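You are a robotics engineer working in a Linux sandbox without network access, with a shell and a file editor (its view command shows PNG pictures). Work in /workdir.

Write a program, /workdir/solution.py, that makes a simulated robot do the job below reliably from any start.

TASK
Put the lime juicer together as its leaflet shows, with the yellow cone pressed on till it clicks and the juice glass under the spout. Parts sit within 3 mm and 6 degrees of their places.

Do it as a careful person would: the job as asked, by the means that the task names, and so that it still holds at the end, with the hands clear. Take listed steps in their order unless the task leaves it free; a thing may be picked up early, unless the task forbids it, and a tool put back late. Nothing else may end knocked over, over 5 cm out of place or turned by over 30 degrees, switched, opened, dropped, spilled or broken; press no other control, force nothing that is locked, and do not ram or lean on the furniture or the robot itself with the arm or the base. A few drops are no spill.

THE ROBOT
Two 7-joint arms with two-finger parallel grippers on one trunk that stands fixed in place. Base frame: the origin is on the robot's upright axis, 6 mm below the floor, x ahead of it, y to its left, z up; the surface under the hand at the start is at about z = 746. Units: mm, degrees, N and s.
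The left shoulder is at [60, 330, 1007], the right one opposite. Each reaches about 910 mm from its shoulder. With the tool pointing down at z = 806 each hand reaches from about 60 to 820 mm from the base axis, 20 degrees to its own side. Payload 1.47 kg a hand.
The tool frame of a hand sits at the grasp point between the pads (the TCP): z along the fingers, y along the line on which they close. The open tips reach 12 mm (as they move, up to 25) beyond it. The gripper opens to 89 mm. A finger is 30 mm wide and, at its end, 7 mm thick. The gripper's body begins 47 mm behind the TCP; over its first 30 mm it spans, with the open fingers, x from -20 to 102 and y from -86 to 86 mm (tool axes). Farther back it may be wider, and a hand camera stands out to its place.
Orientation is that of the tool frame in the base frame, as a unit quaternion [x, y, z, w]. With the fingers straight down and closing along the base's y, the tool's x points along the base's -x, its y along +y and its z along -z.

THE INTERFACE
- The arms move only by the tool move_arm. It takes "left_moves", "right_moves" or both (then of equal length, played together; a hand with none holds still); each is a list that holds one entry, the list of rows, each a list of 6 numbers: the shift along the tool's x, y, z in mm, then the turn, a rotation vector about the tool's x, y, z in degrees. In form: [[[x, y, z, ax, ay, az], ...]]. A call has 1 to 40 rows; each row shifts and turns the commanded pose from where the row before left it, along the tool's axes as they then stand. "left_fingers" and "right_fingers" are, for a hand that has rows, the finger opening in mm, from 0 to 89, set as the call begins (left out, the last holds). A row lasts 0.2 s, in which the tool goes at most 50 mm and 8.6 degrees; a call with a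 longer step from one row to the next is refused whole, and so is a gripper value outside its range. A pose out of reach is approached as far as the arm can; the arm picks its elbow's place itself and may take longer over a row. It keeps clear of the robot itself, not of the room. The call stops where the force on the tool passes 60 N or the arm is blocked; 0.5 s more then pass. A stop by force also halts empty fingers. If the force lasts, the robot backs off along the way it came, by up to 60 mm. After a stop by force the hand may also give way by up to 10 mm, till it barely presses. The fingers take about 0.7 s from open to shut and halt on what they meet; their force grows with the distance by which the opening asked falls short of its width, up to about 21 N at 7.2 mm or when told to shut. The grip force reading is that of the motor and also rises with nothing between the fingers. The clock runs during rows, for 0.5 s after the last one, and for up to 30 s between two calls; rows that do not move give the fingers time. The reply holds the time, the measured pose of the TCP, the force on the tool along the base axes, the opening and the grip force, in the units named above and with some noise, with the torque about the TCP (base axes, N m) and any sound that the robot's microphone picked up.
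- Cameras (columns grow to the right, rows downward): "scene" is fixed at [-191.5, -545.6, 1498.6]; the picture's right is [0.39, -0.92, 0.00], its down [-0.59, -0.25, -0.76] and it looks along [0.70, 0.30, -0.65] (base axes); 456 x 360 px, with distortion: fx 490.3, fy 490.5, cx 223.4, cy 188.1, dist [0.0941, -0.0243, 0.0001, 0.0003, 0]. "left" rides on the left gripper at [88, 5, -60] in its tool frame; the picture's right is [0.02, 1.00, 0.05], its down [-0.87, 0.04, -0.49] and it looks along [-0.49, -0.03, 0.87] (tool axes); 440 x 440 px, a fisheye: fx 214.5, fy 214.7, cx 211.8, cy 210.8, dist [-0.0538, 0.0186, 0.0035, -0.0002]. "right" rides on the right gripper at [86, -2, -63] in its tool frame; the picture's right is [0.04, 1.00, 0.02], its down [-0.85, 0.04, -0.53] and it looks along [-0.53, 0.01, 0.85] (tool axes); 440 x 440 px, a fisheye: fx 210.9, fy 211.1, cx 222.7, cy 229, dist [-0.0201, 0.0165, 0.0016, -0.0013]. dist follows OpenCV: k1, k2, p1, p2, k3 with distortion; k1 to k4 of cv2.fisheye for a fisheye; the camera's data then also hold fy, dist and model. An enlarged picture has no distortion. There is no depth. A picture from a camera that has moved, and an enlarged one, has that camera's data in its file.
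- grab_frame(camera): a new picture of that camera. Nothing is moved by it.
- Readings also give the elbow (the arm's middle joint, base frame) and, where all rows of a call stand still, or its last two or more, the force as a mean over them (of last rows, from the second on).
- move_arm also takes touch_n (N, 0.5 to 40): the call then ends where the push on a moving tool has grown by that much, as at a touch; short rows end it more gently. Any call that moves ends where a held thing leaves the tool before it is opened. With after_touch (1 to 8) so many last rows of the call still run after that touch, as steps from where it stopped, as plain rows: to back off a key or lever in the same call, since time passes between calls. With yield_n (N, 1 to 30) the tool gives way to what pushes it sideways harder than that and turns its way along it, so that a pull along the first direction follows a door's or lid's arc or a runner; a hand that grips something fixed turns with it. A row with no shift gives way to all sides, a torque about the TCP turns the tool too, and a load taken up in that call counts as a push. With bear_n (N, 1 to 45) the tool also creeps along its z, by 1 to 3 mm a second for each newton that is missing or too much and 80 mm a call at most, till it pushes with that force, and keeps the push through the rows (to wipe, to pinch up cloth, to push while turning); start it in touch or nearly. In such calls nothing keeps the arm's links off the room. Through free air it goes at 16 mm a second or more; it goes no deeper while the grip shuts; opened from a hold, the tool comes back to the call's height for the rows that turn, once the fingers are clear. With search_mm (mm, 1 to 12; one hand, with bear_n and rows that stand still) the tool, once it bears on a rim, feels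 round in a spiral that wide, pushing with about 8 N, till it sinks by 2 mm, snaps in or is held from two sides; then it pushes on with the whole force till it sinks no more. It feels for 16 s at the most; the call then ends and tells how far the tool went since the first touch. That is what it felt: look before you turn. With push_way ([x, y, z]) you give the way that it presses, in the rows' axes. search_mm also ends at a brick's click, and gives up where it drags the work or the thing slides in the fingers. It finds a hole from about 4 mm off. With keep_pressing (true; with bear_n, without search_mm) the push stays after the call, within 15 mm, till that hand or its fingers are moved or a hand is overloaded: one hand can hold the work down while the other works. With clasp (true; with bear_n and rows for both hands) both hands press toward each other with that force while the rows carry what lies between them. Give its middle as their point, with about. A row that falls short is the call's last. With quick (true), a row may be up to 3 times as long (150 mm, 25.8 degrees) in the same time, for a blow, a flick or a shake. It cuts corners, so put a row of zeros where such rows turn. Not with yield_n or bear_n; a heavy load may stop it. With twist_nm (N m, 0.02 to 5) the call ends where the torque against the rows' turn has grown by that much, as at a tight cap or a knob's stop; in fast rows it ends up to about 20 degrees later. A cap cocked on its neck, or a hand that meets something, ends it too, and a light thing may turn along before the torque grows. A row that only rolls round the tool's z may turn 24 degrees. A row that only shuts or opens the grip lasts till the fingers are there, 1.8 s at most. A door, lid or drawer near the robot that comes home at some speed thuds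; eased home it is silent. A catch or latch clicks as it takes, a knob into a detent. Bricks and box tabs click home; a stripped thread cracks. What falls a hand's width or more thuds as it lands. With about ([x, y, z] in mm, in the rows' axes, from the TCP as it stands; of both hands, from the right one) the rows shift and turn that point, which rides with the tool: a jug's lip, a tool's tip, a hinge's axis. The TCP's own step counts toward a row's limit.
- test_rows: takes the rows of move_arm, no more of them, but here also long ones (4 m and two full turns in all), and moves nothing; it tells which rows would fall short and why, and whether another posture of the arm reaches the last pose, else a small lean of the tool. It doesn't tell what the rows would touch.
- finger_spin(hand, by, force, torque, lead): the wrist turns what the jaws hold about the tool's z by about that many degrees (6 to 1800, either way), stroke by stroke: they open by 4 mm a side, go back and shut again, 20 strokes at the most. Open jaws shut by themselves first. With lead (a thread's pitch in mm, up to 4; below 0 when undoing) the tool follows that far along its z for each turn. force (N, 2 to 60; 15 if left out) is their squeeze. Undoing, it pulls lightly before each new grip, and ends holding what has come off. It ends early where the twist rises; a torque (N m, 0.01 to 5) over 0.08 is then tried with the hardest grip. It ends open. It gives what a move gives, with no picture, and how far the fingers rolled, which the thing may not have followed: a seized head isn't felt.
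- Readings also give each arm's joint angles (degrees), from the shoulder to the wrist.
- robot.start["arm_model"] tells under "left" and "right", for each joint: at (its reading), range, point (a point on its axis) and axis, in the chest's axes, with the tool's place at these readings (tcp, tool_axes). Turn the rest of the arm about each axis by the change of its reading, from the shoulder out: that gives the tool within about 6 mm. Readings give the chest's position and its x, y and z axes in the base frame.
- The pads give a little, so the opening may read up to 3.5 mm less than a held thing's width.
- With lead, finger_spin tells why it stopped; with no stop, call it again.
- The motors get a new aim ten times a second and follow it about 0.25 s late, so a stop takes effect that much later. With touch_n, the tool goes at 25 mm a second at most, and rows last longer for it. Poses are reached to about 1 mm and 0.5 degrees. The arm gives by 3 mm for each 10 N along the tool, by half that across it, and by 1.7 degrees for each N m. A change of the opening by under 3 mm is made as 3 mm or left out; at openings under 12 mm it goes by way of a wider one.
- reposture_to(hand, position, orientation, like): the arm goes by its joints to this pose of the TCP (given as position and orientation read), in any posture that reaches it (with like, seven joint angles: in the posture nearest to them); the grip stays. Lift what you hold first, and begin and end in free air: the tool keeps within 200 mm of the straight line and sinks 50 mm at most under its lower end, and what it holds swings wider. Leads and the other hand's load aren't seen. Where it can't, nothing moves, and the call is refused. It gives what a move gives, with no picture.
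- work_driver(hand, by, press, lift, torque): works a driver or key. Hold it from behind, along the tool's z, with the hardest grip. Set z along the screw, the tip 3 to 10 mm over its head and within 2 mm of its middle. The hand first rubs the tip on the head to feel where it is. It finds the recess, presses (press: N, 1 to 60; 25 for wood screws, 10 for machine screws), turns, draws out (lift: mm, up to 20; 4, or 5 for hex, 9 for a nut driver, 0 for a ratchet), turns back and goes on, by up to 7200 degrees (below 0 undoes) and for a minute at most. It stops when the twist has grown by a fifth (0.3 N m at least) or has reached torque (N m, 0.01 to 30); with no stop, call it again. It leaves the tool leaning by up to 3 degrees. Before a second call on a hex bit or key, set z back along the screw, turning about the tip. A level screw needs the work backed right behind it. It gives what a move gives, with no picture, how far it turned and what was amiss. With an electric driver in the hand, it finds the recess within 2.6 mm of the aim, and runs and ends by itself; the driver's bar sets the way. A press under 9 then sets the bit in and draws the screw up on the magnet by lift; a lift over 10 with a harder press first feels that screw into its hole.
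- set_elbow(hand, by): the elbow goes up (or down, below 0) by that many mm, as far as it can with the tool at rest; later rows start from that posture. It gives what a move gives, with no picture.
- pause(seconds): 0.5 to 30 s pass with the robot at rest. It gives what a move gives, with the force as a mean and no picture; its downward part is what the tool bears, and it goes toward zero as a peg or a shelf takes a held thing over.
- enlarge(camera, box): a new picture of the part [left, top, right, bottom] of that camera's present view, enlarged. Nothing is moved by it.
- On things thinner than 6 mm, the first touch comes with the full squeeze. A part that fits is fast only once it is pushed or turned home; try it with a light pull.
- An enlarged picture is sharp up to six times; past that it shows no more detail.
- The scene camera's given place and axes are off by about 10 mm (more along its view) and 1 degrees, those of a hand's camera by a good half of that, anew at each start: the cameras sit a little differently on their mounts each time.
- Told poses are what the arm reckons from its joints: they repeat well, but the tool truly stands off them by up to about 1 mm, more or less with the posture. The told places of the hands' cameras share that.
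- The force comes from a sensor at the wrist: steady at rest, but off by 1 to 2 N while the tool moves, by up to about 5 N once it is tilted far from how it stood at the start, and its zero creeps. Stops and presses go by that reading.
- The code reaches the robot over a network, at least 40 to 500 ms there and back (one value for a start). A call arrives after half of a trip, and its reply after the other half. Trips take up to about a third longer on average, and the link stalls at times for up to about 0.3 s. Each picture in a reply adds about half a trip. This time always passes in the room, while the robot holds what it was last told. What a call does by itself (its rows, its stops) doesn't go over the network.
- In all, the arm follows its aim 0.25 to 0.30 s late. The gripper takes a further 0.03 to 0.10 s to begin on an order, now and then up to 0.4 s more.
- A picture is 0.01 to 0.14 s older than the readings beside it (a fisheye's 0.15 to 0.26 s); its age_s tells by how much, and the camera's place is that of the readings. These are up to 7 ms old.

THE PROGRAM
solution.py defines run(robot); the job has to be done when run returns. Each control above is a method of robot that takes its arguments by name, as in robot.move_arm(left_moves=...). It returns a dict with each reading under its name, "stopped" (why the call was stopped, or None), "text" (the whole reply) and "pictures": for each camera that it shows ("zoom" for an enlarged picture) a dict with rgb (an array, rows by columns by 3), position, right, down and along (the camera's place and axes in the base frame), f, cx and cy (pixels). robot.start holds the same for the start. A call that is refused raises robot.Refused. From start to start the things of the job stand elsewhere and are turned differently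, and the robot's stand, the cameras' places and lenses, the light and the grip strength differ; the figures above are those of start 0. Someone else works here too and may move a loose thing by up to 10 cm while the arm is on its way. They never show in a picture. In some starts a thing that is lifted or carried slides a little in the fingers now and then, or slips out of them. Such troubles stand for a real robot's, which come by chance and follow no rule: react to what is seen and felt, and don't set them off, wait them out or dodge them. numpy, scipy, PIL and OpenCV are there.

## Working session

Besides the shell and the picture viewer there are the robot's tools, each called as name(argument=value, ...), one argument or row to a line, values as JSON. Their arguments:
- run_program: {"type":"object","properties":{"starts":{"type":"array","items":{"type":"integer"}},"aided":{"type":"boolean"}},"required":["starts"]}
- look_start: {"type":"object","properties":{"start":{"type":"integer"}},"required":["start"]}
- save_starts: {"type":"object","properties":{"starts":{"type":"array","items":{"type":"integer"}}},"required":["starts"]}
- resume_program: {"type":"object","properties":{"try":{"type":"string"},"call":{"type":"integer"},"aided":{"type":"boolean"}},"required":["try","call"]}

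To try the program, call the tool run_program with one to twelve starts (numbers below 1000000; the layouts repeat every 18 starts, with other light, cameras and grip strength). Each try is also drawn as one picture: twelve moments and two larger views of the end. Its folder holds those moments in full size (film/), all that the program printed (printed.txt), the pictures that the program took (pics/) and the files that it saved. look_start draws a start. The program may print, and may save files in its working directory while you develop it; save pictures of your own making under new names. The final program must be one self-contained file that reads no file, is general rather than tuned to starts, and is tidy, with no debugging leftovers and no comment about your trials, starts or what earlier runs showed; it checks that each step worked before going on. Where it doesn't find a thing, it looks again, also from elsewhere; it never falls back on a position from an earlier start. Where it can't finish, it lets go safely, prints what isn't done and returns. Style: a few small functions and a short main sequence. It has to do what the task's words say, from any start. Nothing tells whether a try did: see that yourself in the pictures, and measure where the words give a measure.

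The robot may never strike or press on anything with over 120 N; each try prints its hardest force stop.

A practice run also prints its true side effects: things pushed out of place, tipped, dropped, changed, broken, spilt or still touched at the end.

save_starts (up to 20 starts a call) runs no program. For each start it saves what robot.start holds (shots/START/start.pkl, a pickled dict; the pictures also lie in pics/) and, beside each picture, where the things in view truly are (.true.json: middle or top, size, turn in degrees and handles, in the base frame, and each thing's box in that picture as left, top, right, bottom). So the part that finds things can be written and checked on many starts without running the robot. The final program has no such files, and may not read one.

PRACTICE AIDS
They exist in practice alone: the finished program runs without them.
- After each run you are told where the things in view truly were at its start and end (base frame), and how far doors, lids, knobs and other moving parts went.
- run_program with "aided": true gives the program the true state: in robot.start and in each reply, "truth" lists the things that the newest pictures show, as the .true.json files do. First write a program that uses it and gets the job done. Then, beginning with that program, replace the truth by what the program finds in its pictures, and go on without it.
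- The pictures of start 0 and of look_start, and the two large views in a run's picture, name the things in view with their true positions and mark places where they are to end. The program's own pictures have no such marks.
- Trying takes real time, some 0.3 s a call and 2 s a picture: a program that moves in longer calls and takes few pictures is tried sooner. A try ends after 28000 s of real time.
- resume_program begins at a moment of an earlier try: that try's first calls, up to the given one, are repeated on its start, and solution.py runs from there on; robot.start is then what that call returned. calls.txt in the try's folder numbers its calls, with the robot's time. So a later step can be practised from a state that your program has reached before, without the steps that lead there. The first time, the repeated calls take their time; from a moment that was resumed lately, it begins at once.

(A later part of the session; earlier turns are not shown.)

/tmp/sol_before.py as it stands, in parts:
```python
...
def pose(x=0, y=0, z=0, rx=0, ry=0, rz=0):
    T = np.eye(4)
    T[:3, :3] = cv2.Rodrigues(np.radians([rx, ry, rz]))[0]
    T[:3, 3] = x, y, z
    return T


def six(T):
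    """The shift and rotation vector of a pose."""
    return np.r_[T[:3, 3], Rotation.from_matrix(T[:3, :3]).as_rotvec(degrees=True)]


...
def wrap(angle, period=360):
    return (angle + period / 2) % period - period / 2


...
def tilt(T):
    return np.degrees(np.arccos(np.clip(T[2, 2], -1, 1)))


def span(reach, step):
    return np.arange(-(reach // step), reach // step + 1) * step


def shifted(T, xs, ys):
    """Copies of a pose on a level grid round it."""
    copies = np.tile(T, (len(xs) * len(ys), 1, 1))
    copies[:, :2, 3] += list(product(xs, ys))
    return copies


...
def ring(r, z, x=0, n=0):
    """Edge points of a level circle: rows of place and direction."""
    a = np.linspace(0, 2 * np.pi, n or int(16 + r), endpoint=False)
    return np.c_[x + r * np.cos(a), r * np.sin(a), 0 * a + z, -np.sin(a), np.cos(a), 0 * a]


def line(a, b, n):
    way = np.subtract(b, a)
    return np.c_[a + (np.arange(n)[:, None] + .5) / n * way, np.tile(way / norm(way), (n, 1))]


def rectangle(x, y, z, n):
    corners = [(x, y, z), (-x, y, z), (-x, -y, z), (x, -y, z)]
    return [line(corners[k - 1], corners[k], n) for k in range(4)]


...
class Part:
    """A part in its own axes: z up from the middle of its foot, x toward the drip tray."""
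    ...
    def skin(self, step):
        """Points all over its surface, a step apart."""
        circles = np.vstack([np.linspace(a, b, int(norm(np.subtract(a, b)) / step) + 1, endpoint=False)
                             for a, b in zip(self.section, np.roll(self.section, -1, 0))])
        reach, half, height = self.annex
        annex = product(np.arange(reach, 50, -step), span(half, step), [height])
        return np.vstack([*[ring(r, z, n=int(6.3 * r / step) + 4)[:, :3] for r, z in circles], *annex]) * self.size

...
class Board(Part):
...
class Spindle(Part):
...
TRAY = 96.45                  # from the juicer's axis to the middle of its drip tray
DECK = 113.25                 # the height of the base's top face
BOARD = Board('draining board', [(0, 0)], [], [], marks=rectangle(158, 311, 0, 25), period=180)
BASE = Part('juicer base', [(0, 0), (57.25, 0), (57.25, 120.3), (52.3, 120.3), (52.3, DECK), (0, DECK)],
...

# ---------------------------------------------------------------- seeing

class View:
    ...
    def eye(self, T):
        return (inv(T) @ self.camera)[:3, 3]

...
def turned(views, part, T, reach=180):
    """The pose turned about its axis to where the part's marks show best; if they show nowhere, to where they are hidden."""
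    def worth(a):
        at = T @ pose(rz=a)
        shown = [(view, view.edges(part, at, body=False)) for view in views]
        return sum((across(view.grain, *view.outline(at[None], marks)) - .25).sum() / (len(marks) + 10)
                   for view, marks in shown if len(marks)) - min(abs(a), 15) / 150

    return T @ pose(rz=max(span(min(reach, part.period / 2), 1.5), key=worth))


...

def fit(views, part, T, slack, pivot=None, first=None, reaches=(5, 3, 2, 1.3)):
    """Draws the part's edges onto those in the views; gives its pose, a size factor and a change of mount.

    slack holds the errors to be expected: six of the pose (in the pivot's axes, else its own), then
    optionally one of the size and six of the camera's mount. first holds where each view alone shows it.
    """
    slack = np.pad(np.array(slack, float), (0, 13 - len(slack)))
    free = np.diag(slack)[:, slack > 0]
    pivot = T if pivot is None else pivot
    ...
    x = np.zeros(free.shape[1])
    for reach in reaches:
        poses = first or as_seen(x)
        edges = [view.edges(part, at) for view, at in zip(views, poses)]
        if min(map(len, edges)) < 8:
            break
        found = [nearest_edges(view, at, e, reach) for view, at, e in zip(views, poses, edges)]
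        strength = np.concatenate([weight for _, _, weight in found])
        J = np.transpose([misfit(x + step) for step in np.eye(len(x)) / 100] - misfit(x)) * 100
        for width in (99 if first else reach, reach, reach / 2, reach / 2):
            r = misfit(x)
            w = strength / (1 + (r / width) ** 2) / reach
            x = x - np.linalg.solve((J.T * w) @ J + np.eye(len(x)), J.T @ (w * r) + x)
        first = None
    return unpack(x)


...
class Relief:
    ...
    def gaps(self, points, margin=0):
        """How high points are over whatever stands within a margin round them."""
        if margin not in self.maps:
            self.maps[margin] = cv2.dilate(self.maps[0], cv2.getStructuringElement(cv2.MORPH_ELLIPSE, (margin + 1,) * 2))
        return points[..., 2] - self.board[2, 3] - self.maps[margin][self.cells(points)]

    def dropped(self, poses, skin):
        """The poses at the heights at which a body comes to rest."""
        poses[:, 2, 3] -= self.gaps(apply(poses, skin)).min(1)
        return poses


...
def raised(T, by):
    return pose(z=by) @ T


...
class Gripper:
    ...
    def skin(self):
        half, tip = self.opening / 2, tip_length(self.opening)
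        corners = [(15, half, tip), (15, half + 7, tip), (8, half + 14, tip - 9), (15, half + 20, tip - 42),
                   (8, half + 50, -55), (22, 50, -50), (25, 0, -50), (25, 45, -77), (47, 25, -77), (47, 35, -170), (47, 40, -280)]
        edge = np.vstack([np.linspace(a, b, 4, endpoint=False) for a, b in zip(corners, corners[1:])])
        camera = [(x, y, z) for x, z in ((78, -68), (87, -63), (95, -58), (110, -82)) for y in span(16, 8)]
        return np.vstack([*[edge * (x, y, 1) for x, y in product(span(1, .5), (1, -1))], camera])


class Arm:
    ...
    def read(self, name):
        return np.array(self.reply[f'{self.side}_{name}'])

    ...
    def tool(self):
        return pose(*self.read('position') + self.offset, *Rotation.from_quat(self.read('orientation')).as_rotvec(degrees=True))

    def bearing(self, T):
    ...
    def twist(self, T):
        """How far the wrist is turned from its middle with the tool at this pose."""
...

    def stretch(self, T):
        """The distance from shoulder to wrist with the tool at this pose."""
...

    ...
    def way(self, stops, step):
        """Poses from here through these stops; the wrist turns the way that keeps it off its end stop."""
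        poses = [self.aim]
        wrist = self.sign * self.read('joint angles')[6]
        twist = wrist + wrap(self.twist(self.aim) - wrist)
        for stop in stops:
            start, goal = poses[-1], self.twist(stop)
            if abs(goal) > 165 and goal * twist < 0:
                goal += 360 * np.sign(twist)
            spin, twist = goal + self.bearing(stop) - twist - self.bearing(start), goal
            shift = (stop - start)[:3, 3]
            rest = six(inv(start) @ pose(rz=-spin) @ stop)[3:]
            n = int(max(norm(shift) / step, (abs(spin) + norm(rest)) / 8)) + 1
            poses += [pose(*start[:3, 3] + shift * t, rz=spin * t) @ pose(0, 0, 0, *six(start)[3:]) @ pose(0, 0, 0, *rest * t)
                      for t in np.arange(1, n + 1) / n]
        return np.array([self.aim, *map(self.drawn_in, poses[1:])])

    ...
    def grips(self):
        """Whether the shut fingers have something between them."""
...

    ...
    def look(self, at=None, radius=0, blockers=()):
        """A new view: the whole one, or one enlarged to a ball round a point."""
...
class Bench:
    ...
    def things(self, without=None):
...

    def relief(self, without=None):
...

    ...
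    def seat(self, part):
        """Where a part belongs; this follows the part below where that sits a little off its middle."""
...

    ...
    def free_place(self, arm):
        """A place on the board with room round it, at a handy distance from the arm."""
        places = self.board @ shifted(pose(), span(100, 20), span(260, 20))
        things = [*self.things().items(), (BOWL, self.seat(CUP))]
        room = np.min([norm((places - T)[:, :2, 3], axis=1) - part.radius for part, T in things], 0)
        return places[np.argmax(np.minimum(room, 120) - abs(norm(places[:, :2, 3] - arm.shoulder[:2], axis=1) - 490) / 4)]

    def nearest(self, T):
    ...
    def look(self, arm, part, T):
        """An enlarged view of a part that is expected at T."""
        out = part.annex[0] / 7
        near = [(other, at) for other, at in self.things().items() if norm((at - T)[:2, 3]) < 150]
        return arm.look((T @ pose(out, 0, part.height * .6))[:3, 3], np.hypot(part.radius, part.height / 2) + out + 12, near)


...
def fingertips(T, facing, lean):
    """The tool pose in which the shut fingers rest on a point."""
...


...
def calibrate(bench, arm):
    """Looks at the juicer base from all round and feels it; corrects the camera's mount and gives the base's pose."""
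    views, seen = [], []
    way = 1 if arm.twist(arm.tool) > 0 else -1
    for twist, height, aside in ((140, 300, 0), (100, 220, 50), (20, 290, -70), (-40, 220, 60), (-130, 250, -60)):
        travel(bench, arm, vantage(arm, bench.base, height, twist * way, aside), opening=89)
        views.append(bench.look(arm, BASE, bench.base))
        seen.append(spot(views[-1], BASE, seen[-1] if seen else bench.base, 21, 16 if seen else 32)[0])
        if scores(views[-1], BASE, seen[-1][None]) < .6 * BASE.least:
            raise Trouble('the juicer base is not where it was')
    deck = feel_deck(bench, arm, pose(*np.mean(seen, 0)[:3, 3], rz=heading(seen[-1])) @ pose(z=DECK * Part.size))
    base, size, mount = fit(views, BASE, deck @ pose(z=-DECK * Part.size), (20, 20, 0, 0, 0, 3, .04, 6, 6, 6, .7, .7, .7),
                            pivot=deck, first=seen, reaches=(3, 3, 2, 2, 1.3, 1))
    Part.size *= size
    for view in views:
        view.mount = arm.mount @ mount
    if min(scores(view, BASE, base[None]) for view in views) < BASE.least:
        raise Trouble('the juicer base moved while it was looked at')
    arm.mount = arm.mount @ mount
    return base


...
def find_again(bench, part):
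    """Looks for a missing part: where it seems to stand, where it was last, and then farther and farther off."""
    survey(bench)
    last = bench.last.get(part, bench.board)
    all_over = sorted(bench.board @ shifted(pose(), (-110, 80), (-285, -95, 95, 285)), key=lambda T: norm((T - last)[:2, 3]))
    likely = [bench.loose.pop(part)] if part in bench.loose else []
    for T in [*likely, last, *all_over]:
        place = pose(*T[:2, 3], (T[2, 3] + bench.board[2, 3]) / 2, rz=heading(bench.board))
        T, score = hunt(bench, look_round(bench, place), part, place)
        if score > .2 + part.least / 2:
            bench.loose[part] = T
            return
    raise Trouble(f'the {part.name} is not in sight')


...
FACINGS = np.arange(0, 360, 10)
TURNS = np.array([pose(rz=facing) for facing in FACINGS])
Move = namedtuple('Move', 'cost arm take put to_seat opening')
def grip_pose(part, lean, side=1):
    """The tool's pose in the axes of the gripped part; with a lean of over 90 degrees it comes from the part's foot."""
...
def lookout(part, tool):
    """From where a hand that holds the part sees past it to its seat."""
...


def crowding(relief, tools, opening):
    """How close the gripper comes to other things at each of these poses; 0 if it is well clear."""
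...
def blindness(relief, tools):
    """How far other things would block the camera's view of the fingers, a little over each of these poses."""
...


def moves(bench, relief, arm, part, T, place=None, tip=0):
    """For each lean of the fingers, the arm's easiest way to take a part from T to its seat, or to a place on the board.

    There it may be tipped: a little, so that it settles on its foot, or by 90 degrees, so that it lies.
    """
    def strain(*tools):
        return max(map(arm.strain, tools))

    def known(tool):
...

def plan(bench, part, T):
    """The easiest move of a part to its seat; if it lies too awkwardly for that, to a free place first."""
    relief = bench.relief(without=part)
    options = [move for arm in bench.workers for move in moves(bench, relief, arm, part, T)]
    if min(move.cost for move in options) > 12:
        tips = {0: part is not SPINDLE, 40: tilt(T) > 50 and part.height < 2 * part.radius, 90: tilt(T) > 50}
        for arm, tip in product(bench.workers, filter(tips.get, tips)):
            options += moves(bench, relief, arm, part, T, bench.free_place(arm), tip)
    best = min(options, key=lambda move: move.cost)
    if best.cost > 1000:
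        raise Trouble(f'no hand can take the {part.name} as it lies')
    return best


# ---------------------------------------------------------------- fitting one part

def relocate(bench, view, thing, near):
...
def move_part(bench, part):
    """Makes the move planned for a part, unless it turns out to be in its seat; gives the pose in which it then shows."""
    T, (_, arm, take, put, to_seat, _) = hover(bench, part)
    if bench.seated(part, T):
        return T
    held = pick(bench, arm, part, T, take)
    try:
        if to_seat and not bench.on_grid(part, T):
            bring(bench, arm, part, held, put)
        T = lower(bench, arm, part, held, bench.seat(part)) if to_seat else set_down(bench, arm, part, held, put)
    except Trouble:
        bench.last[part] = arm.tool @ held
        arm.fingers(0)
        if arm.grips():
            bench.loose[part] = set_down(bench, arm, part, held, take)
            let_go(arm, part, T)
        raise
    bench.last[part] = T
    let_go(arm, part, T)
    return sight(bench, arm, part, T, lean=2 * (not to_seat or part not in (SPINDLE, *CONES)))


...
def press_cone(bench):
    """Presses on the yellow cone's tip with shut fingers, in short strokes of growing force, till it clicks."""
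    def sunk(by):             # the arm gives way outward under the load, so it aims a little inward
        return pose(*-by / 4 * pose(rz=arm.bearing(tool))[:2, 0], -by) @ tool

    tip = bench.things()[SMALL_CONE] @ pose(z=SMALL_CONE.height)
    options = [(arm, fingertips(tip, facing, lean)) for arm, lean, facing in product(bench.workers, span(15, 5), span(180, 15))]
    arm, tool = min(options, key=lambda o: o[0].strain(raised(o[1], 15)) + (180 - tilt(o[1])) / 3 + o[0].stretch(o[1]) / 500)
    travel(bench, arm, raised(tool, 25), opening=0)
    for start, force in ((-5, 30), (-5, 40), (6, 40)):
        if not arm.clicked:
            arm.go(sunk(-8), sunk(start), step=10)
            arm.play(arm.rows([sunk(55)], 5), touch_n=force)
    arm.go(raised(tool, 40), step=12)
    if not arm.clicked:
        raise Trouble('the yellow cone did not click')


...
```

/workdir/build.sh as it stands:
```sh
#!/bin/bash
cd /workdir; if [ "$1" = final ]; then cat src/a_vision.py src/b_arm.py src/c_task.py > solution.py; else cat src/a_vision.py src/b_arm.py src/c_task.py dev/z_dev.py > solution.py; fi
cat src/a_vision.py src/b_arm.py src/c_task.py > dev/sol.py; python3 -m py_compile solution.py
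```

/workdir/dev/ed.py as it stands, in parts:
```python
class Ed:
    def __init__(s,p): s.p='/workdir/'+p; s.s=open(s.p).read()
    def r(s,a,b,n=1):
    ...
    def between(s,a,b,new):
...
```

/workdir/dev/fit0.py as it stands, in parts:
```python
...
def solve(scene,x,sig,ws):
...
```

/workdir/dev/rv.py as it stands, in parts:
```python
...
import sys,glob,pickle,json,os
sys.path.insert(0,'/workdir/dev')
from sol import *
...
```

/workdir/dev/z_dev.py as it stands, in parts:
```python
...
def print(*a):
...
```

```bash
cd /workdir && diff -r src src_v3 && (cd dev && export OMP_NUM_THREADS=1 && python3 t_plan2.py > /tmp/plan_before.txt 2>&1; python3 t_first.py 3 8 40 > /tmp/first_before.txt 2>&1) ; cat > /tmp/e2.py <<'EOF'
import sys; sys.path[:0]=['/workdir','/workdir/dev']
from ed import Ed
e=Ed('src/a_vision.py')
e.between("BOARD = Board(","# ---------------------------------------------------------------- seeing",'''
BOARD = Board('draining board', section=[(0, 0)], rings=[], patches=[], marks=rectangle(158, 311, 0, 25), period=180)
BASE = Part(
    'juicer base', period=360, annex=(135, 39.3, 12.9),
    section=[(0, 0), (57.25, 0), (57.25, 120.3), (52.3, 120.3), (52.3, DECK), (0, DECK)],
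    rings=[(57.25, 120.3), (52.3, 120.3), (57.4, 89.3), (57.4, 83.4)], patches=[(54, 115)],
    marks=[ring(30.5, 12.9, TRAY), line((134.8, -25, 12.9), (134.8, 25, 12.9), 16),
           *[line((62, y, 12.9), (118, y, 12.9), 16) for y in (39.3, -39.3)], *rectangle(4.55, 4.55, DECK, 4)])
CUP = Part(
    'drip cup', hue=86, width=58, tips=9, seat=(TRAY, 5.9), entry=7,
    section=[(0, 0), (29.25, 0), (29.25, 15.6), (26.2, 15.6), (26.2, 4), (0, 4)],
    rings=[(29.33, 15.6), (26.3, 15.6)], patches=[(25, 12)])
GRID = Part(
    'drip grid', period=180, width=50.4, tips=8.5, seat=(TRAY, 9.9), entry=12, drop=5,
    section=[(0, 0), (25.2, 0), (25.2, 13.8), (0, 13.8)],
    rings=[(25.3, 13.8), (25.3, 0)], patches=[(22.5, 14)],
    marks=[line((4.94 * k + d, -half, 13.8), (4.94 * k + d, half, 13.8), 5) for d in (.8, -.8)
           for k, half in zip(range(-3, 4), (14, 18, 20, 20, 20, 18, 14))])
GLASS = Part(
    'juice glass', clear=70, least=.27, width=50, tips=45, seat=(TRAY, 23.7), play=2,
    section=[(0, 0), (20.1, 0), (25.6, 68.9), (23, 68.9), (18.6, 8.6), (0, 8.6)],
    rings=[(25.6, 68.9), (23.15, 68.9), (20.1, 0), (18.8, 8.4)], patches=[(17, 10)])
SPINDLE = Spindle(
    'drive spindle', hue=0, period=90, sunk=6.8, width=15.8, tips=24, seat=(0, 99.9), entry=13.5,
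    section=[(0, 0), (3.9, 0), (3.9, 7), (3.9, 13.3), (7, 13.3), (7.9, 14.3), (7.9, 45.3), (7, 46.4),
             (4.4, 46.4), (4.4, 58), (3, 60.3), (0, 60.3)],
    rings=[(7.85, 14), (6.95, 46.4), (3, 60.3)], patches=[(4, 25), (4, 42), (2, 55)],
    marks=[line((3.95, -3.5, 1), (3.95, 3.5, 1), 12), *[line((3.95, y, 2), (3.95, y, 8), 4) for y in (3.95, -3.95)]])
BOWL = Part(
    'juice bowl', period=360, annex=(92, 9.3, 9.5), width=26.6, tips=6, seat=(0, 113.3), entry=47,
    section=[(8.8, 0), (51, 0), (51, 7.4), (61, 16.5), (61, 39.5), (57.6, 39.5), (57.6, 19), (48, 9.8),
             (48, 3), (13.6, 3), (13.6, 19.8), (8.8, 19.8)],
    rings=[(61.1, 39.5), (57.8, 39.5), (61, 16.5), (48.2, 9.8), (13.4, 19.8), (8.85, 19.8)], patches=[(57, 33)],
    marks=[line((92, -8, 2.3), (92, 8, 2.3), 8),
           *[line((64, y, 9.5), (89, y, 9.5), 12) for y in (9.3, 7.4, -7.4, -9.3)]])
SIEVE = Part(
    'pulp sieve', hue=86, width=4.9, tips=20, aside=58.35, seat=(0, 138.2), entry=22,
    section=[(10.3, 0), (56.5, 0), (56.5, 14.8), (61, 14.8), (61, 29.8), (57.7, 29.8), (57.7, 18),
             (53.5, 18), (53.5, 4), (10.3, 4)],
    rings=[(61.05, 29.8), (57.8, 29.8), (61, 14.6), (10.2, 3.7)], patches=[(56, 25)])
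SMALL_CONE = Part(
    'yellow cone', hue=45, width=39.8, tips=6, brim=5.5, seat=(0, 146.1), entry=15, drop=4,
    section=[(0, 0), (28.6, 0), (28.6, 3.2), (20, 3.2), (20, 16), (16, 27), (10, 35), (4, 38.5), (0, 38.5)],
    rings=[(28.6, 3.2), (28.6, 0), (20, 3.2)], patches=[(24, 3), (10, 27)])
LARGE_CONE = Part(
    'orange cone', hue=22, width=56.5, tips=4, seat=(0, 149.3), entry=36,
    section=[(24, 0), (28.6, 0), (28.3, 14), (24, 30), (17, 41), (6, 49.4), (0, 49.4), (0, 35), (24, 12)],
    rings=[(28.6, 0), (24, 0)], patches=[(24, 6), (14, 35)])
COVER = Part(
    'dust cover', hue=86, clear=56, width=23, tips=58, seat=(0, 159.9), entry=39,
    section=[(0, 0), (65.6, 0), (65.6, 10.9), (61, 30.4), (40.8, 55.8), (9.7, 55.8), (11.8, 69), (10, 71.3), (0, 71.3)],
    rings=[(65.4, 0), (65.6, 10.9), (57.6, 7.9), (40.8, 55.8), (9.7, 55.8), (11.8, 69), (10, 71.3)], patches=[(7, 68)])


''')
e.r('''"""The pose turned about its axis to where the part's marks show best; if they show nowhere, to where they are hidden."""''',
    '''"""The pose turned about its axis to where the part's marks show best, or else to where they are hidden."""''')
e.r('''            self.maps[margin] = cv2.dilate(self.maps[0], cv2.getStructuringElement(cv2.MORPH_ELLIPSE, (margin + 1,) * 2))
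''','''            disc = cv2.getStructuringElement(cv2.MORPH_ELLIPSE, (margin + 1, margin + 1))
            self.maps[margin] = cv2.dilate(self.maps[0], disc)
''')
e.r('''def fit(views, part, T, slack,''','''def descend(misfit, x, weights, widths):
    """Gauss-Newton steps toward a small misfit and a small x; in each, misfits beyond its width count little."""
    J = np.transpose([misfit(x + step) for step in np.eye(len(x)) / 100] - misfit(x)) * 100
    for width in widths:
        r = misfit(x)
        w = weights / (1 + (r / width) ** 2)
        x = x - np.linalg.solve((J.T * w) @ J + np.eye(len(x)), J.T @ (w * r) + x)
    return x


def fit(views, part, T, slack,''')
e.between("        J = np.transpose([misfit(x + step) for step in np.eye(len(x)) / 100] - misfit(x)) * 100\n        for width in (99","        first = None",
"        x = descend(misfit, x, strength / reach, (99 if first else reach, reach, reach / 2, reach / 2))\n")
e.w()

e=Ed('src/b_arm.py')
e.r('''                   (8, half + 50, -55), (22, 50, -50), (25, 0, -50), (25, 45, -77), (47, 25, -77), (47, 35, -170), (47, 40, -280)]
''','''                   (8, half + 50, -55), (22, 50, -50), (25, 0, -50), (25, 45, -77),
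                   (47, 25, -77), (47, 35, -170), (47, 40, -280)]
''')
e.r('''        return pose(*self.read('position') + self.offset, *Rotation.from_quat(self.read('orientation')).as_rotvec(degrees=True))
''','''        turn = Rotation.from_quat(self.read('orientation')).as_rotvec(degrees=True)
        return pose(*self.read('position') + self.offset, *turn)
''')
e.r('''            poses += [pose(*start[:3, 3] + shift * t, rz=spin * t) @ pose(0, 0, 0, *six(start)[3:]) @ pose(0, 0, 0, *rest * t)
''','''            attitude = pose(*-start[:3, 3]) @ start
            poses += [pose(*start[:3, 3] + shift * t, rz=spin * t) @ attitude @ pose(0, 0, 0, *rest * t)
''')
e.w()

e=Ed('src/c_task.py')
e.r('''        return places[np.argmax(np.minimum(room, 120) - abs(norm(places[:, :2, 3] - arm.shoulder[:2], axis=1) - 490) / 4)]
''','''        distance = norm(places[:, :2, 3] - arm.shoulder[:2], axis=1)
        return places[np.argmax(np.minimum(room, 120) - abs(distance - 490) / 4)]
''')
e.r('''        out = part.annex[0] / 7
''','''        out = part.annex[0] / 7
        middle, radius = T @ pose(out, 0, part.height * .6), np.hypot(part.radius, part.height / 2) + out
''')
e.r('''        return arm.look((T @ pose(out, 0, part.height * .6))[:3, 3], np.hypot(part.radius, part.height / 2) + out + 12, near)
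''','''        return arm.look(middle[:3, 3], radius + 12, near)
''')
e.r('''    base, size, mount = fit(views, BASE, deck @ pose(z=-DECK * Part.size), (20, 20, 0, 0, 0, 3, .04, 6, 6, 6, .7, .7, .7),
                            pivot=deck, first=seen, reaches=(3, 3, 2, 2, 1.3, 1))
''','''    slack = (20, 20, 0, 0, 0, 3) + (.04,) + (6, 6, 6, .7, .7, .7)
    base, size, mount = fit(views, BASE, deck @ pose(z=-DECK * Part.size), slack,
                            pivot=deck, first=seen, reaches=(3, 3, 2, 2, 1.3, 1))
''')
e.r('''    all_over = sorted(bench.board @ shifted(pose(), (-110, 80), (-285, -95, 95, 285)), key=lambda T: norm((T - last)[:2, 3]))
''','''    all_over = bench.board @ shifted(pose(), (-110, 80), (-285, -95, 95, 285))
''')
e.r('''    for T in [*likely, last, *all_over]:''','''    for T in [*likely, last, *sorted(all_over, key=lambda T: norm((T - last)[:2, 3]))]:''')
e.between("def moves(","def plan(",'''def grips(part, T):
    """The leans of the fingers, and the sides of its axis, with which a part at T can be gripped."""
    most = 30 if part.radius > 50 else min(30 + tilt(T), 90 if part.brim else 135)
    leans = [lean for lean in (0, 7, 14, 21, 30, 45, 60, 90, 135) if lean <= most]
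    return product({*leans, *np.negative(leans)}, (1, -1) if part.aside else (1,))


def take_costs(bench, relief, arm, part, tools):
    """What speaks against taking a part at each of these poses, and the best opening of the fingers for each."""
    wide, narrow = crowding(relief, tools, part.width + 16), crowding(relief, tools, part.width + 7) + 6
    strain = [max(arm.strain(tool), arm.strain(raised(tool, 70))) for tool in tools]
    failed = [30 * sum(norm(six(inv(bad) @ tool)) < 15 for bad in bench.bad_grips) for tool in tools]
    at_hand = [.2 * (norm(six(inv(arm.tool) @ tool)[3:]) < 10) for tool in tools]
    cost = np.minimum(wide, narrow) + blindness(relief, tools) + strain + failed - at_hand
    return cost, part.width + np.where(wide < narrow, 16, 7)


def put_costs(relief, arm, part, tools):
    """What speaks against letting go of a part at each of these poses."""
    strain = [max(arm.strain(tool), arm.strain(lookout(part, tool))) for tool in tools]
    return crowding(relief, raised(tools, part.drop + 1), part.width + 13) + blindness(relief, tools) + strain


def moves(bench, relief, arm, part, T, place=None, tip=0):
    """For each grip, the arm's easiest way to take a part from T to its seat, or to a place on the board.

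    There it may be tipped: a little, so that it settles on its foot, or by 90 degrees, so that it lies.
    """
    to_seat, lying = place is None, tip == 90
    misfit = 5000 * (np.subtract.outer(FACINGS, FACINGS) % (part.period * to_seat or 10) > 0)
    if part is BOWL:          # the camera should see its spout
        misfit = misfit + (wrap(FACINGS) / 35) ** 2
    for lean, side in grips(part, T):
        stance = pose(ry=tip * np.sign(lean)) @ pose(z=-part.height / 2 * lying)
        rests = bench.seat(part) @ TURNS if to_seat else relief.dropped(place @ TURNS @ stance, part.skin(6))
        takes, puts = T @ TURNS @ grip_pose(part, lean, side), rests @ grip_pose(part, lean, side)
        take_cost, openings = take_costs(bench, relief, arm, part, takes)
        put_cost = put_costs(relief, arm, part, puts)
        if lying:             # it should be easy to set upright from there
            put_cost += [arm.strain(rest @ grip_pose(part, 45 * np.sign(lean))) for rest in rests]
        if part is SPINDLE and to_seat and lean > 20:
            put_cost += 20    # the camera would not see its square foot
        turn = np.subtract.outer([arm.twist(tool) for tool in takes], [arm.twist(tool) for tool in puts])
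        cost = np.add.outer(take_cost, put_cost) + misfit + abs(turn) / 120 + 12 * (not to_seat) + 33 * lying
        i, j = np.unravel_index(cost.argmin(), cost.shape)
        yield Move(cost[i, j], arm, takes[i], puts[j], to_seat, openings[i])


''')
e.r('''"""Makes the move planned for a part, unless it turns out to be in its seat; gives the pose in which it then shows."""''',
    '''"""Makes the move planned for a part, unless it is in its seat already; gives the pose in which it then shows."""''')
e.r('''    tip = bench.things()[SMALL_CONE] @ pose(z=SMALL_CONE.height)
    options = [(arm, fingertips(tip, facing, lean)) for arm, lean, facing in product(bench.workers, span(15, 5), span(180, 15))]
    arm, tool = min(options, key=lambda o: o[0].strain(raised(o[1], 15)) + (180 - tilt(o[1])) / 3 + o[0].stretch(o[1]) / 500)
''','''    arm, tool = plan_press(bench, bench.things()[SMALL_CONE] @ pose(z=SMALL_CONE.height))
''')
e.r('''# ---------------------------------------------------------------- fitting one part
''','''def plan_press(bench, point):
    """The arm, and the pose of its tool, that press down on a point most squarely."""
    def cost(option):
        arm, tool = option
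        return arm.strain(raised(tool, 15)) + (180 - tilt(tool)) / 3 + arm.stretch(tool) / 500

    tools = [fingertips(point, facing, lean) for lean, facing in product(span(15, 5), span(180, 15))]
    return min(product(bench.workers, tools), key=cost)


# ---------------------------------------------------------------- fitting one part
''')
e.w()
EOF
python3 /tmp/e2.py && ./build.sh final && awk 'length>120{print FILENAME":"FNR": "$0}' src/*.py; cd dev; export OMP_NUM_THREADS=1; python3 t_plan2.py > /tmp/plan_after.txt 2>&1; python3 t_first.py 3 8 40 > /tmp/first_after.txt 2>&1; diff /tmp/plan_before.txt /tmp/plan_after.txt | cut -c1-160 | head -20; diff /tmp/first_before.txt /tmp/first_after.txt; head -5 /tmp/first_after.txt /tmp/plan_after.txt
python3 - <<'EOF'
import sys; sys.path[:0]=['/tmp','/workdir/dev']
import sol_before as a, sol as b, numpy as np, dataclasses
for n in 'BOARD BASE CUP GRID GLASS SPINDLE BOWL SIEVE SMALL_CONE LARGE_CONE COVER'.split():
    for f in dataclasses.fields(getattr(a,n)):
        x,y=getattr(getattr(a,n),f.name),getattr(getattr(b,n),f.name)
        assert repr(x)==repr(y),(n,f.name)
print('parts same')
EOF
```

```text
12c12
< orange cone tilt 180 -> relay 90 at [ 493.2 -127.8  780.4] right cost 76.0 | psi -63 lean 45 str 505 | psi -63 lean 45 str 353 [0. 0.] 3s
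---
> orange cone tilt 180 -> relay 90 at [ 493.2 -127.8  780.4] right cost 76.0 | psi -63 lean 45 str 505 | psi -63 lean 45 str 353 [0. 0.] 2s
==> /tmp/first_after.txt <==
8 board [1. 1.] base [-4.  4.  2.] 0 0.43 0.967

==> /tmp/plan_after.txt <==
no hand can take the yellow cone as it lies

yellow cone tilt 119 -> relay 40 at [ 433.6 -132.6  770.1] left cost 29.2 | psi -87 lean 29 str 573 | psi -106 lean 50 str 497 [0. 0.] 2s
yellow cone tilt 0 -> seat left cost 0.0 | psi 1 lean 0 str 519 | psi 3 lean 0 str 578 [0. 0.] 0s

parts same
```

run_program(
  starts=[100,101,102,104,107,117],
)

```text
start 100: the program ran to its end; ended at 504 s after 220 calls; force stops 0; side effects: none; picture: runs/031_start100/film.png
truly, at the start (base frame, mm): juicer base middle [523.0, 17.0, 812.0], turned -97.0 degrees; drip cup middle [426.0, -72.0, 761.0], turned 98.0 degrees; drip grid middle [636.0, -257.0, 760.0], turned -21.0 degrees; juice glass middle [499.0, -213.0, 787.0], turned -77.0 degrees; drive spindle middle [445.0, 128.0, 776.0], turned 84.0 degrees; juice bowl middle [604.0, 186.0, 773.0], turned -109.0 degrees; pulp sieve middle [598.0, -131.0, 768.0], turned -37.0 degrees; large cone middle [438.0, -163.0, 778.0], turned -153.0 degrees; dust cover middle [440.0, 257.0, 788.0], turned 1.0 degrees; small cone middle [624.0, 286.0, 772.0], turned 81.0 degrees; draining board middle [530.0, 21.0, 749.0], turned -91.0 degrees; pudding sample middle [396.0, -372.0, 764.0], turned -139.0 degrees; water beaker middle [502.0, -366.0, 774.0], turned -106.0 degrees; napkin middle [535.0, 469.0, 763.0], its own corners [[534.0, 538.0, 745.0], [445.0, 438.0, 748.0], [527.0, 342.0, 745.0], [617.0, 554.0, 746.0]], 29% lying open
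truly, at the end (base frame, mm): juicer base middle [524.0, 17.0, 812.0], turned -97.0 degrees; drip cup middle [469.0, 25.0, 767.0], turned 111.0 degrees; drip grid middle [468.0, 25.0, 770.0], turned 83.0 degrees; juice glass middle [469.0, 25.0, 810.0], turned -54.0 degrees; drive spindle middle [561.0, 12.0, 880.0], turned 81.0 degrees; juice bowl middle [546.0, 13.0, 883.0], turned -98.0 degrees; pulp sieve middle [561.0, 12.0, 903.0], turned -24.0 degrees; large cone middle [561.0, 12.0, 923.0], turned -130.0 degrees; dust cover middle [560.0, 13.0, 944.0], turned -25.0 degrees; small cone middle [561.0, 12.0, 915.0], turned 54.0 degrees; pudding sample middle [396.0, -372.0, 764.0], turned -139.0 degrees; water beaker middle [502.0, -366.0, 774.0], turned -106.0 degrees; napkin middle [535.0, 469.0, 763.0], its own corners [[534.0, 538.0, 745.0], [445.0, 438.0, 748.0], [527.0, 342.0, 745.0], [617.0, 554.0, 746.0]], 29% lying open; cream pot middle [546.0, -446.0, 762.0], turned -131.0 degrees
The juicer is together.

start 101: the program ran to its end; ended at 684 s after 295 calls; force stops 0; side effects: none; picture: runs/031_start101/film.png
truly, at the start (base frame, mm): juicer base middle [438.0, 32.0, 814.0], turned -98.0 degrees; drip cup middle [299.0, -80.0, 762.0], turned 73.0 degrees; drip grid middle [538.0, -245.0, 761.0], turned -136.0 degrees; juice glass middle [424.0, -218.0, 788.0], turned 17.0 degrees; drive spindle middle [360.0, 145.0, 777.0], turned 85.0 degrees; juice bowl middle [513.0, 159.0, 773.0], turned 88.0 degrees; pulp sieve middle [482.0, -132.0, 768.0], turned -172.0 degrees; large cone middle [550.0, 301.0, 778.0], turned -12.0 degrees; dust cover middle [362.0, 252.0, 789.0], turned 24.0 degrees; small cone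 middle [290.0, -169.0, 773.0], turned 59.0 degrees; draining board middle [440.0, 29.0, 749.0], turned -95.0 degrees; cream pot middle [451.0, -375.0, 763.0], turned -112.0 degrees
truly, at the end (base frame, mm): juicer base middle [438.0, 32.0, 814.0], turned -98.0 degrees; drip cup middle [381.0, 41.0, 767.0], turned 113.0 degrees; drip grid middle [380.0, 41.0, 770.0], turned -98.0 degrees; juice glass middle [382.0, 40.0, 812.0], turned 53.0 degrees; drive spindle middle [477.0, 26.0, 884.0], turned 81.0 degrees; juice bowl middle [460.0, 28.0, 887.0], turned -97.0 degrees; pulp sieve middle [476.0, 25.0, 907.0], turned -138.0 degrees; large cone middle [477.0, 26.0, 928.0], turned -45.0 degrees; dust cover middle [477.0, 26.0, 949.0], turned -1.0 degrees; small cone middle [477.0, 26.0, 919.0], turned 86.0 degrees; water beaker middle [404.0, -438.0, 776.0], turned -110.0 degrees; pudding sample middle [282.0, -439.0, 765.0], turned -29.0 degrees; napkin middle [465.0, 488.0, 763.0], its own corners [[466.0, 557.0, 744.0], [375.0, 459.0, 747.0], [454.0, 361.0, 744.0], [549.0, 571.0, 746.0]], 29% lying open; cream pot middle [451.0, -375.0, 763.0], turned -112.0 degrees; tasting spoon middle [534.0, -395.0, 750.0], turned -49.0 degrees
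Setback: stopped in row 8 (right hand): the held thing left the tool; the commanded pose is now the measured one.
Setback: stopped in row 10 (right hand): the held thing left the tool; the commanded pose is now the measured one.
The juicer is together.

start 102: the program ran to its end; ended at 432 s after 221 calls; force stops 0; side effects: none; picture: runs/031_start102/film.png
truly, at the start (base frame, mm): juicer base middle [456.0, -148.0, 799.0], turned -112.0 degrees; drip cup middle [343.0, -213.0, 748.0], turned 108.0 degrees; drip grid middle [536.0, -419.0, 748.0], turned 146.0 degrees; juice glass middle [425.0, -357.0, 774.0], turned -108.0 degrees; drive spindle middle [394.0, -18.0, 763.0], turned 0.0 degrees; juice bowl middle [534.0, 14.0, 760.0], turned 142.0 degrees; pulp sieve middle [548.0, -274.0, 755.0], turned 129.0 degrees; large cone middle [351.0, -325.0, 765.0], turned 99.0 degrees; dust cover middle [399.0, 113.0, 775.0], turned -120.0 degrees; small cone middle [591.0, 127.0, 759.0], turned -90.0 degrees; draining board middle [468.0, -130.0, 736.0], turned -96.0 degrees; pudding sample middle [309.0, -482.0, 751.0], turned -101.0 degrees; cream pot middle [476.0, -479.0, 749.0], turned -106.0 degrees; water beaker middle [424.0, -564.0, 761.0], turned -151.0 degrees; napkin middle [591.0, 335.0, 751.0], its own corners [[604.0, 403.0, 732.0], [498.0, 322.0, 735.0], [560.0, 212.0, 732.0], [688.0, 403.0, 734.0]], 29% lying open; juicer leaflet middle [838.0, 185.0, 867.0], turned -96.0 degrees
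truly, at the end (base frame, mm): juicer base middle [456.0, -148.0, 799.0], turned -112.0 degrees; drip cup middle [406.0, -127.0, 754.0], turned 82.0 degrees; drip grid middle [406.0, -128.0, 757.0], turned -113.0 degrees; juice glass middle [407.0, -127.0, 796.0], turned -75.0 degrees; drive spindle middle [491.0, -161.0, 865.0], turned -18.0 degrees; juice bowl middle [478.0, -156.0, 868.0], turned -112.0 degrees; pulp sieve middle [493.0, -161.0, 887.0], turned 142.0 degrees; large cone middle [492.0, -162.0, 907.0], turned 123.0 degrees; dust cover middle [492.0, -160.0, 928.0], turned -156.0 degrees; small cone middle [491.0, -162.0, 899.0], turned -97.0 degrees; water beaker middle [424.0, -564.0, 761.0], turned -151.0 degrees; pudding sample middle [309.0, -482.0, 751.0], turned -101.0 degrees; cream pot middle [476.0, -479.0, 749.0], turned -106.0 degrees; tasting spoon middle [553.0, -584.0, 737.0], turned -117.0 degrees; napkin middle [591.0, 335.0, 751.0], its own corners [[604.0, 403.0, 732.0], [498.0, 322.0, 735.0], [560.0, 212.0, 732.0], [688.0, 403.0, 734.0]], 29% lying open
The juicer is together.

start 104: the program ran to its end; ended at 440 s after 225 calls; force stops 0; side effects: none; picture: runs/031_start104/film.png
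truly, at the start (base frame, mm): juicer base middle [512.0, -3.0, 809.0], turned -90.0 degrees; drip cup middle [410.0, -122.0, 757.0], turned -31.0 degrees; drip grid middle [605.0, -259.0, 756.0], turned -62.0 degrees; juice glass middle [418.0, -225.0, 784.0], turned -101.0 degrees; drive spindle middle [393.0, 91.0, 772.0], turned -87.0 degrees; juice bowl middle [559.0, 149.0, 769.0], turned -74.0 degrees; pulp sieve middle [582.0, -149.0, 764.0], turned 43.0 degrees; large cone middle [521.0, -255.0, 774.0], turned -35.0 degrees; dust cover middle [374.0, 222.0, 785.0], turned -21.0 degrees; small cone middle [561.0, 267.0, 768.0], turned 166.0 degrees; water beaker middle [457.0, -387.0, 771.0], turned -86.0 degrees; pudding sample middle [379.0, -422.0, 760.0], turned -84.0 degrees; draining board middle [493.0, -8.0, 744.0], turned -84.0 degrees; cream pot middle [531.0, -382.0, 758.0], turned -86.0 degrees; juicer leaflet middle [778.0, 317.0, 880.0], turned -91.0 degrees; napkin middle [482.0, 489.0, 758.0], its own corners [[480.0, 557.0, 740.0], [394.0, 456.0, 743.0], [477.0, 361.0, 740.0], [563.0, 575.0, 741.0]], 29% lying open
truly, at the end (base frame, mm): juicer base middle [512.0, -3.0, 809.0], turned -90.0 degrees; drip cup middle [454.0, -3.0, 763.0], turned -6.0 degrees; drip grid middle [453.0, -2.0, 766.0], turned 91.0 degrees; juice glass middle [453.0, -3.0, 807.0], turned -77.0 degrees; drive spindle middle [551.0, -3.0, 879.0], turned -91.0 degrees; juice bowl middle [534.0, -4.0, 883.0], turned -89.0 degrees; pulp sieve middle [550.0, -4.0, 903.0], turned 58.0 degrees; large cone middle [551.0, -3.0, 924.0], turned -10.0 degrees; dust cover middle [551.0, -3.0, 945.0], turned -47.0 degrees; small cone middle [551.0, -3.0, 915.0], turned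 140.0 degrees; pudding sample middle [379.0, -422.0, 760.0], turned -84.0 degrees; napkin middle [482.0, 489.0, 758.0], its own corners [[480.0, 557.0, 740.0], [394.0, 456.0, 743.0], [477.0, 361.0, 740.0], [563.0, 575.0, 741.0]], 29% lying open; water beaker middle [457.0, -387.0, 771.0], turned -86.0 degrees; cream pot middle [531.0, -382.0, 758.0], turned -86.0 degrees
The juicer is together.

start 107: the program ran to its end; ended at 631 s after 302 calls; force stops 0; side effects: none; picture: runs/031_start107/film.png
truly, at the start (base frame, mm): juicer base middle [556.0, -106.0, 801.0], turned -98.0 degrees; drip cup middle [438.0, -184.0, 752.0], turned -162.0 degrees; drip grid middle [631.0, -358.0, 751.0], turned -80.0 degrees; juice glass middle [502.0, -356.0, 777.0], turned 67.0 degrees; drive spindle middle [503.0, 7.0, 766.0], turned 80.0 degrees; juice bowl middle [669.0, 3.0, 763.0], turned 89.0 degrees; pulp sieve middle [625.0, -241.0, 758.0], turned 144.0 degrees; large cone middle [440.0, -274.0, 768.0], turned 65.0 degrees; dust cover middle [537.0, 104.0, 778.0], turned -51.0 degrees; small cone middle [701.0, 110.0, 762.0], turned 147.0 degrees; water beaker middle [478.0, -457.0, 763.0], turned -65.0 degrees; pudding sample middle [394.0, -491.0, 754.0], turned -153.0 degrees; draining board middle [568.0, -109.0, 739.0], turned -100.0 degrees; cream pot middle [495.0, -557.0, 752.0], turned -135.0 degrees; tasting spoon middle [620.0, -478.0, 740.0], turned -75.0 degrees; napkin middle [672.0, 351.0, 754.0], its own corners [[687.0, 418.0, 735.0], [578.0, 341.0, 738.0], [635.0, 229.0, 735.0], [772.0, 414.0, 737.0]], 29% lying open
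truly, at the end (base frame, mm): juicer base middle [556.0, -106.0, 801.0], turned -98.0 degrees; drip cup middle [502.0, -99.0, 757.0], turned -170.0 degrees; drip grid middle [502.0, -99.0, 760.0], turned 82.0 degrees; juice glass middle [503.0, -98.0, 799.0], turned 98.0 degrees; drive spindle middle [594.0, -111.0, 867.0], turned 80.0 degrees; juice bowl middle [578.0, -110.0, 871.0], turned -98.0 degrees; pulp sieve middle [593.0, -112.0, 890.0], turned 157.0 degrees; large cone middle [594.0, -111.0, 909.0], turned 73.0 degrees; dust cover middle [594.0, -112.0, 930.0], turned -70.0 degrees; small cone middle [594.0, -111.0, 901.0], turned 114.0 degrees; pudding sample middle [394.0, -491.0, 754.0], turned -153.0 degrees; water beaker middle [478.0, -457.0, 763.0], turned -65.0 degrees; cream pot middle [495.0, -557.0, 752.0], turned -135.0 degrees; tasting spoon middle [620.0, -478.0, 740.0], turned -75.0 degrees
Setback: stopped in row 9 (right hand): the held thing left the tool; the commanded pose is now the measured one.
Setback: the yellow cone is not where it should be.
The juicer is together.

start 117: the program ran to its end; ended at 598 s after 260 calls; force stops 0; side effects: none; picture: runs/031_start117/film.png
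truly, at the start (base frame, mm): juicer base middle [492.0, 20.0, 805.0], turned -97.0 degrees; drip cup middle [384.0, -104.0, 752.0], turned 68.0 degrees; drip grid middle [619.0, -264.0, 751.0], turned -11.0 degrees; juice glass middle [486.0, -233.0, 779.0], turned -40.0 degrees; drive spindle middle [398.0, 109.0, 767.0], turned 91.0 degrees; juice bowl middle [560.0, 161.0, 764.0], turned 78.0 degrees; pulp sieve middle [570.0, -119.0, 759.0], turned 153.0 degrees; large cone middle [395.0, -207.0, 769.0], turned -170.0 degrees; dust cover middle [389.0, 220.0, 780.0], turned 146.0 degrees; small cone middle [582.0, 285.0, 763.0], turned -36.0 degrees; pudding sample middle [399.0, -393.0, 754.0], turned -82.0 degrees; cream pot middle [523.0, -374.0, 752.0], turned -117.0 degrees; draining board middle [488.0, 0.0, 739.0], turned -89.0 degrees; water beaker middle [496.0, -473.0, 764.0], turned -60.0 degrees; tasting spoon middle [668.0, -414.0, 740.0], turned -59.0 degrees
truly, at the end (base frame, mm): juicer base middle [492.0, 20.0, 805.0], turned -97.0 degrees; drip cup middle [435.0, 27.0, 758.0], turned 91.0 degrees; drip grid middle [435.0, 28.0, 761.0], turned 82.0 degrees; juice glass middle [435.0, 27.0, 802.0], turned -8.0 degrees; juice bowl middle [514.0, 16.0, 878.0], turned -96.0 degrees; pulp sieve middle [530.0, 14.0, 898.0], turned 164.0 degrees; large cone middle [530.0, 14.0, 919.0], turned -148.0 degrees; dust cover middle [530.0, 14.0, 941.0], turned 127.0 degrees; small cone middle [530.0, 15.0, 910.0], turned -64.0 degrees; napkin middle [440.0, 466.0, 753.0], its own corners [[433.0, 534.0, 735.0], [354.0, 426.0, 738.0], [446.0, 338.0, 735.0], [513.0, 558.0, 736.0]], 29% lying open; pudding sample middle [399.0, -393.0, 754.0],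 turned -82.0 degrees; water beaker middle [496.0, -473.0, 764.0], turned -60.0 degrees; cream pot middle [523.0, -374.0, 752.0], turned -117.0 degrees
Setback: stopped in row 12 (left hand): the held thing left the tool; the commanded pose is now the measured one.
The juicer is together.
```

```bash
cd /workdir && cp -r src/. src_v3/ && ls runs/031_start101 && head -c 600 runs/031_start101/printed.txt && grep -n -i -E "heard|snap|click|thud" runs/031_start10*/calls.txt | head; sed -n 1,6p runs/031_start101/calls.txt | cut -c1-200
```

```text
calls.txt
film
film.png
pics
printed.txt
solution.py
Setback: stopped in row 8 (right hand): the held thing left the tool; the commanded pose is now the measured one.
Setback: stopped in row 10 (right hand): the held thing left the tool; the commanded pose is now the measured one.
The juicer is together.
1 8.9 s reposture_to
2 11.3 s reposture_to
3 11.7 s enlarge
4 14.2 s reposture_to
5 14.5 s enlarge
6 17.4 s reposture_to
```

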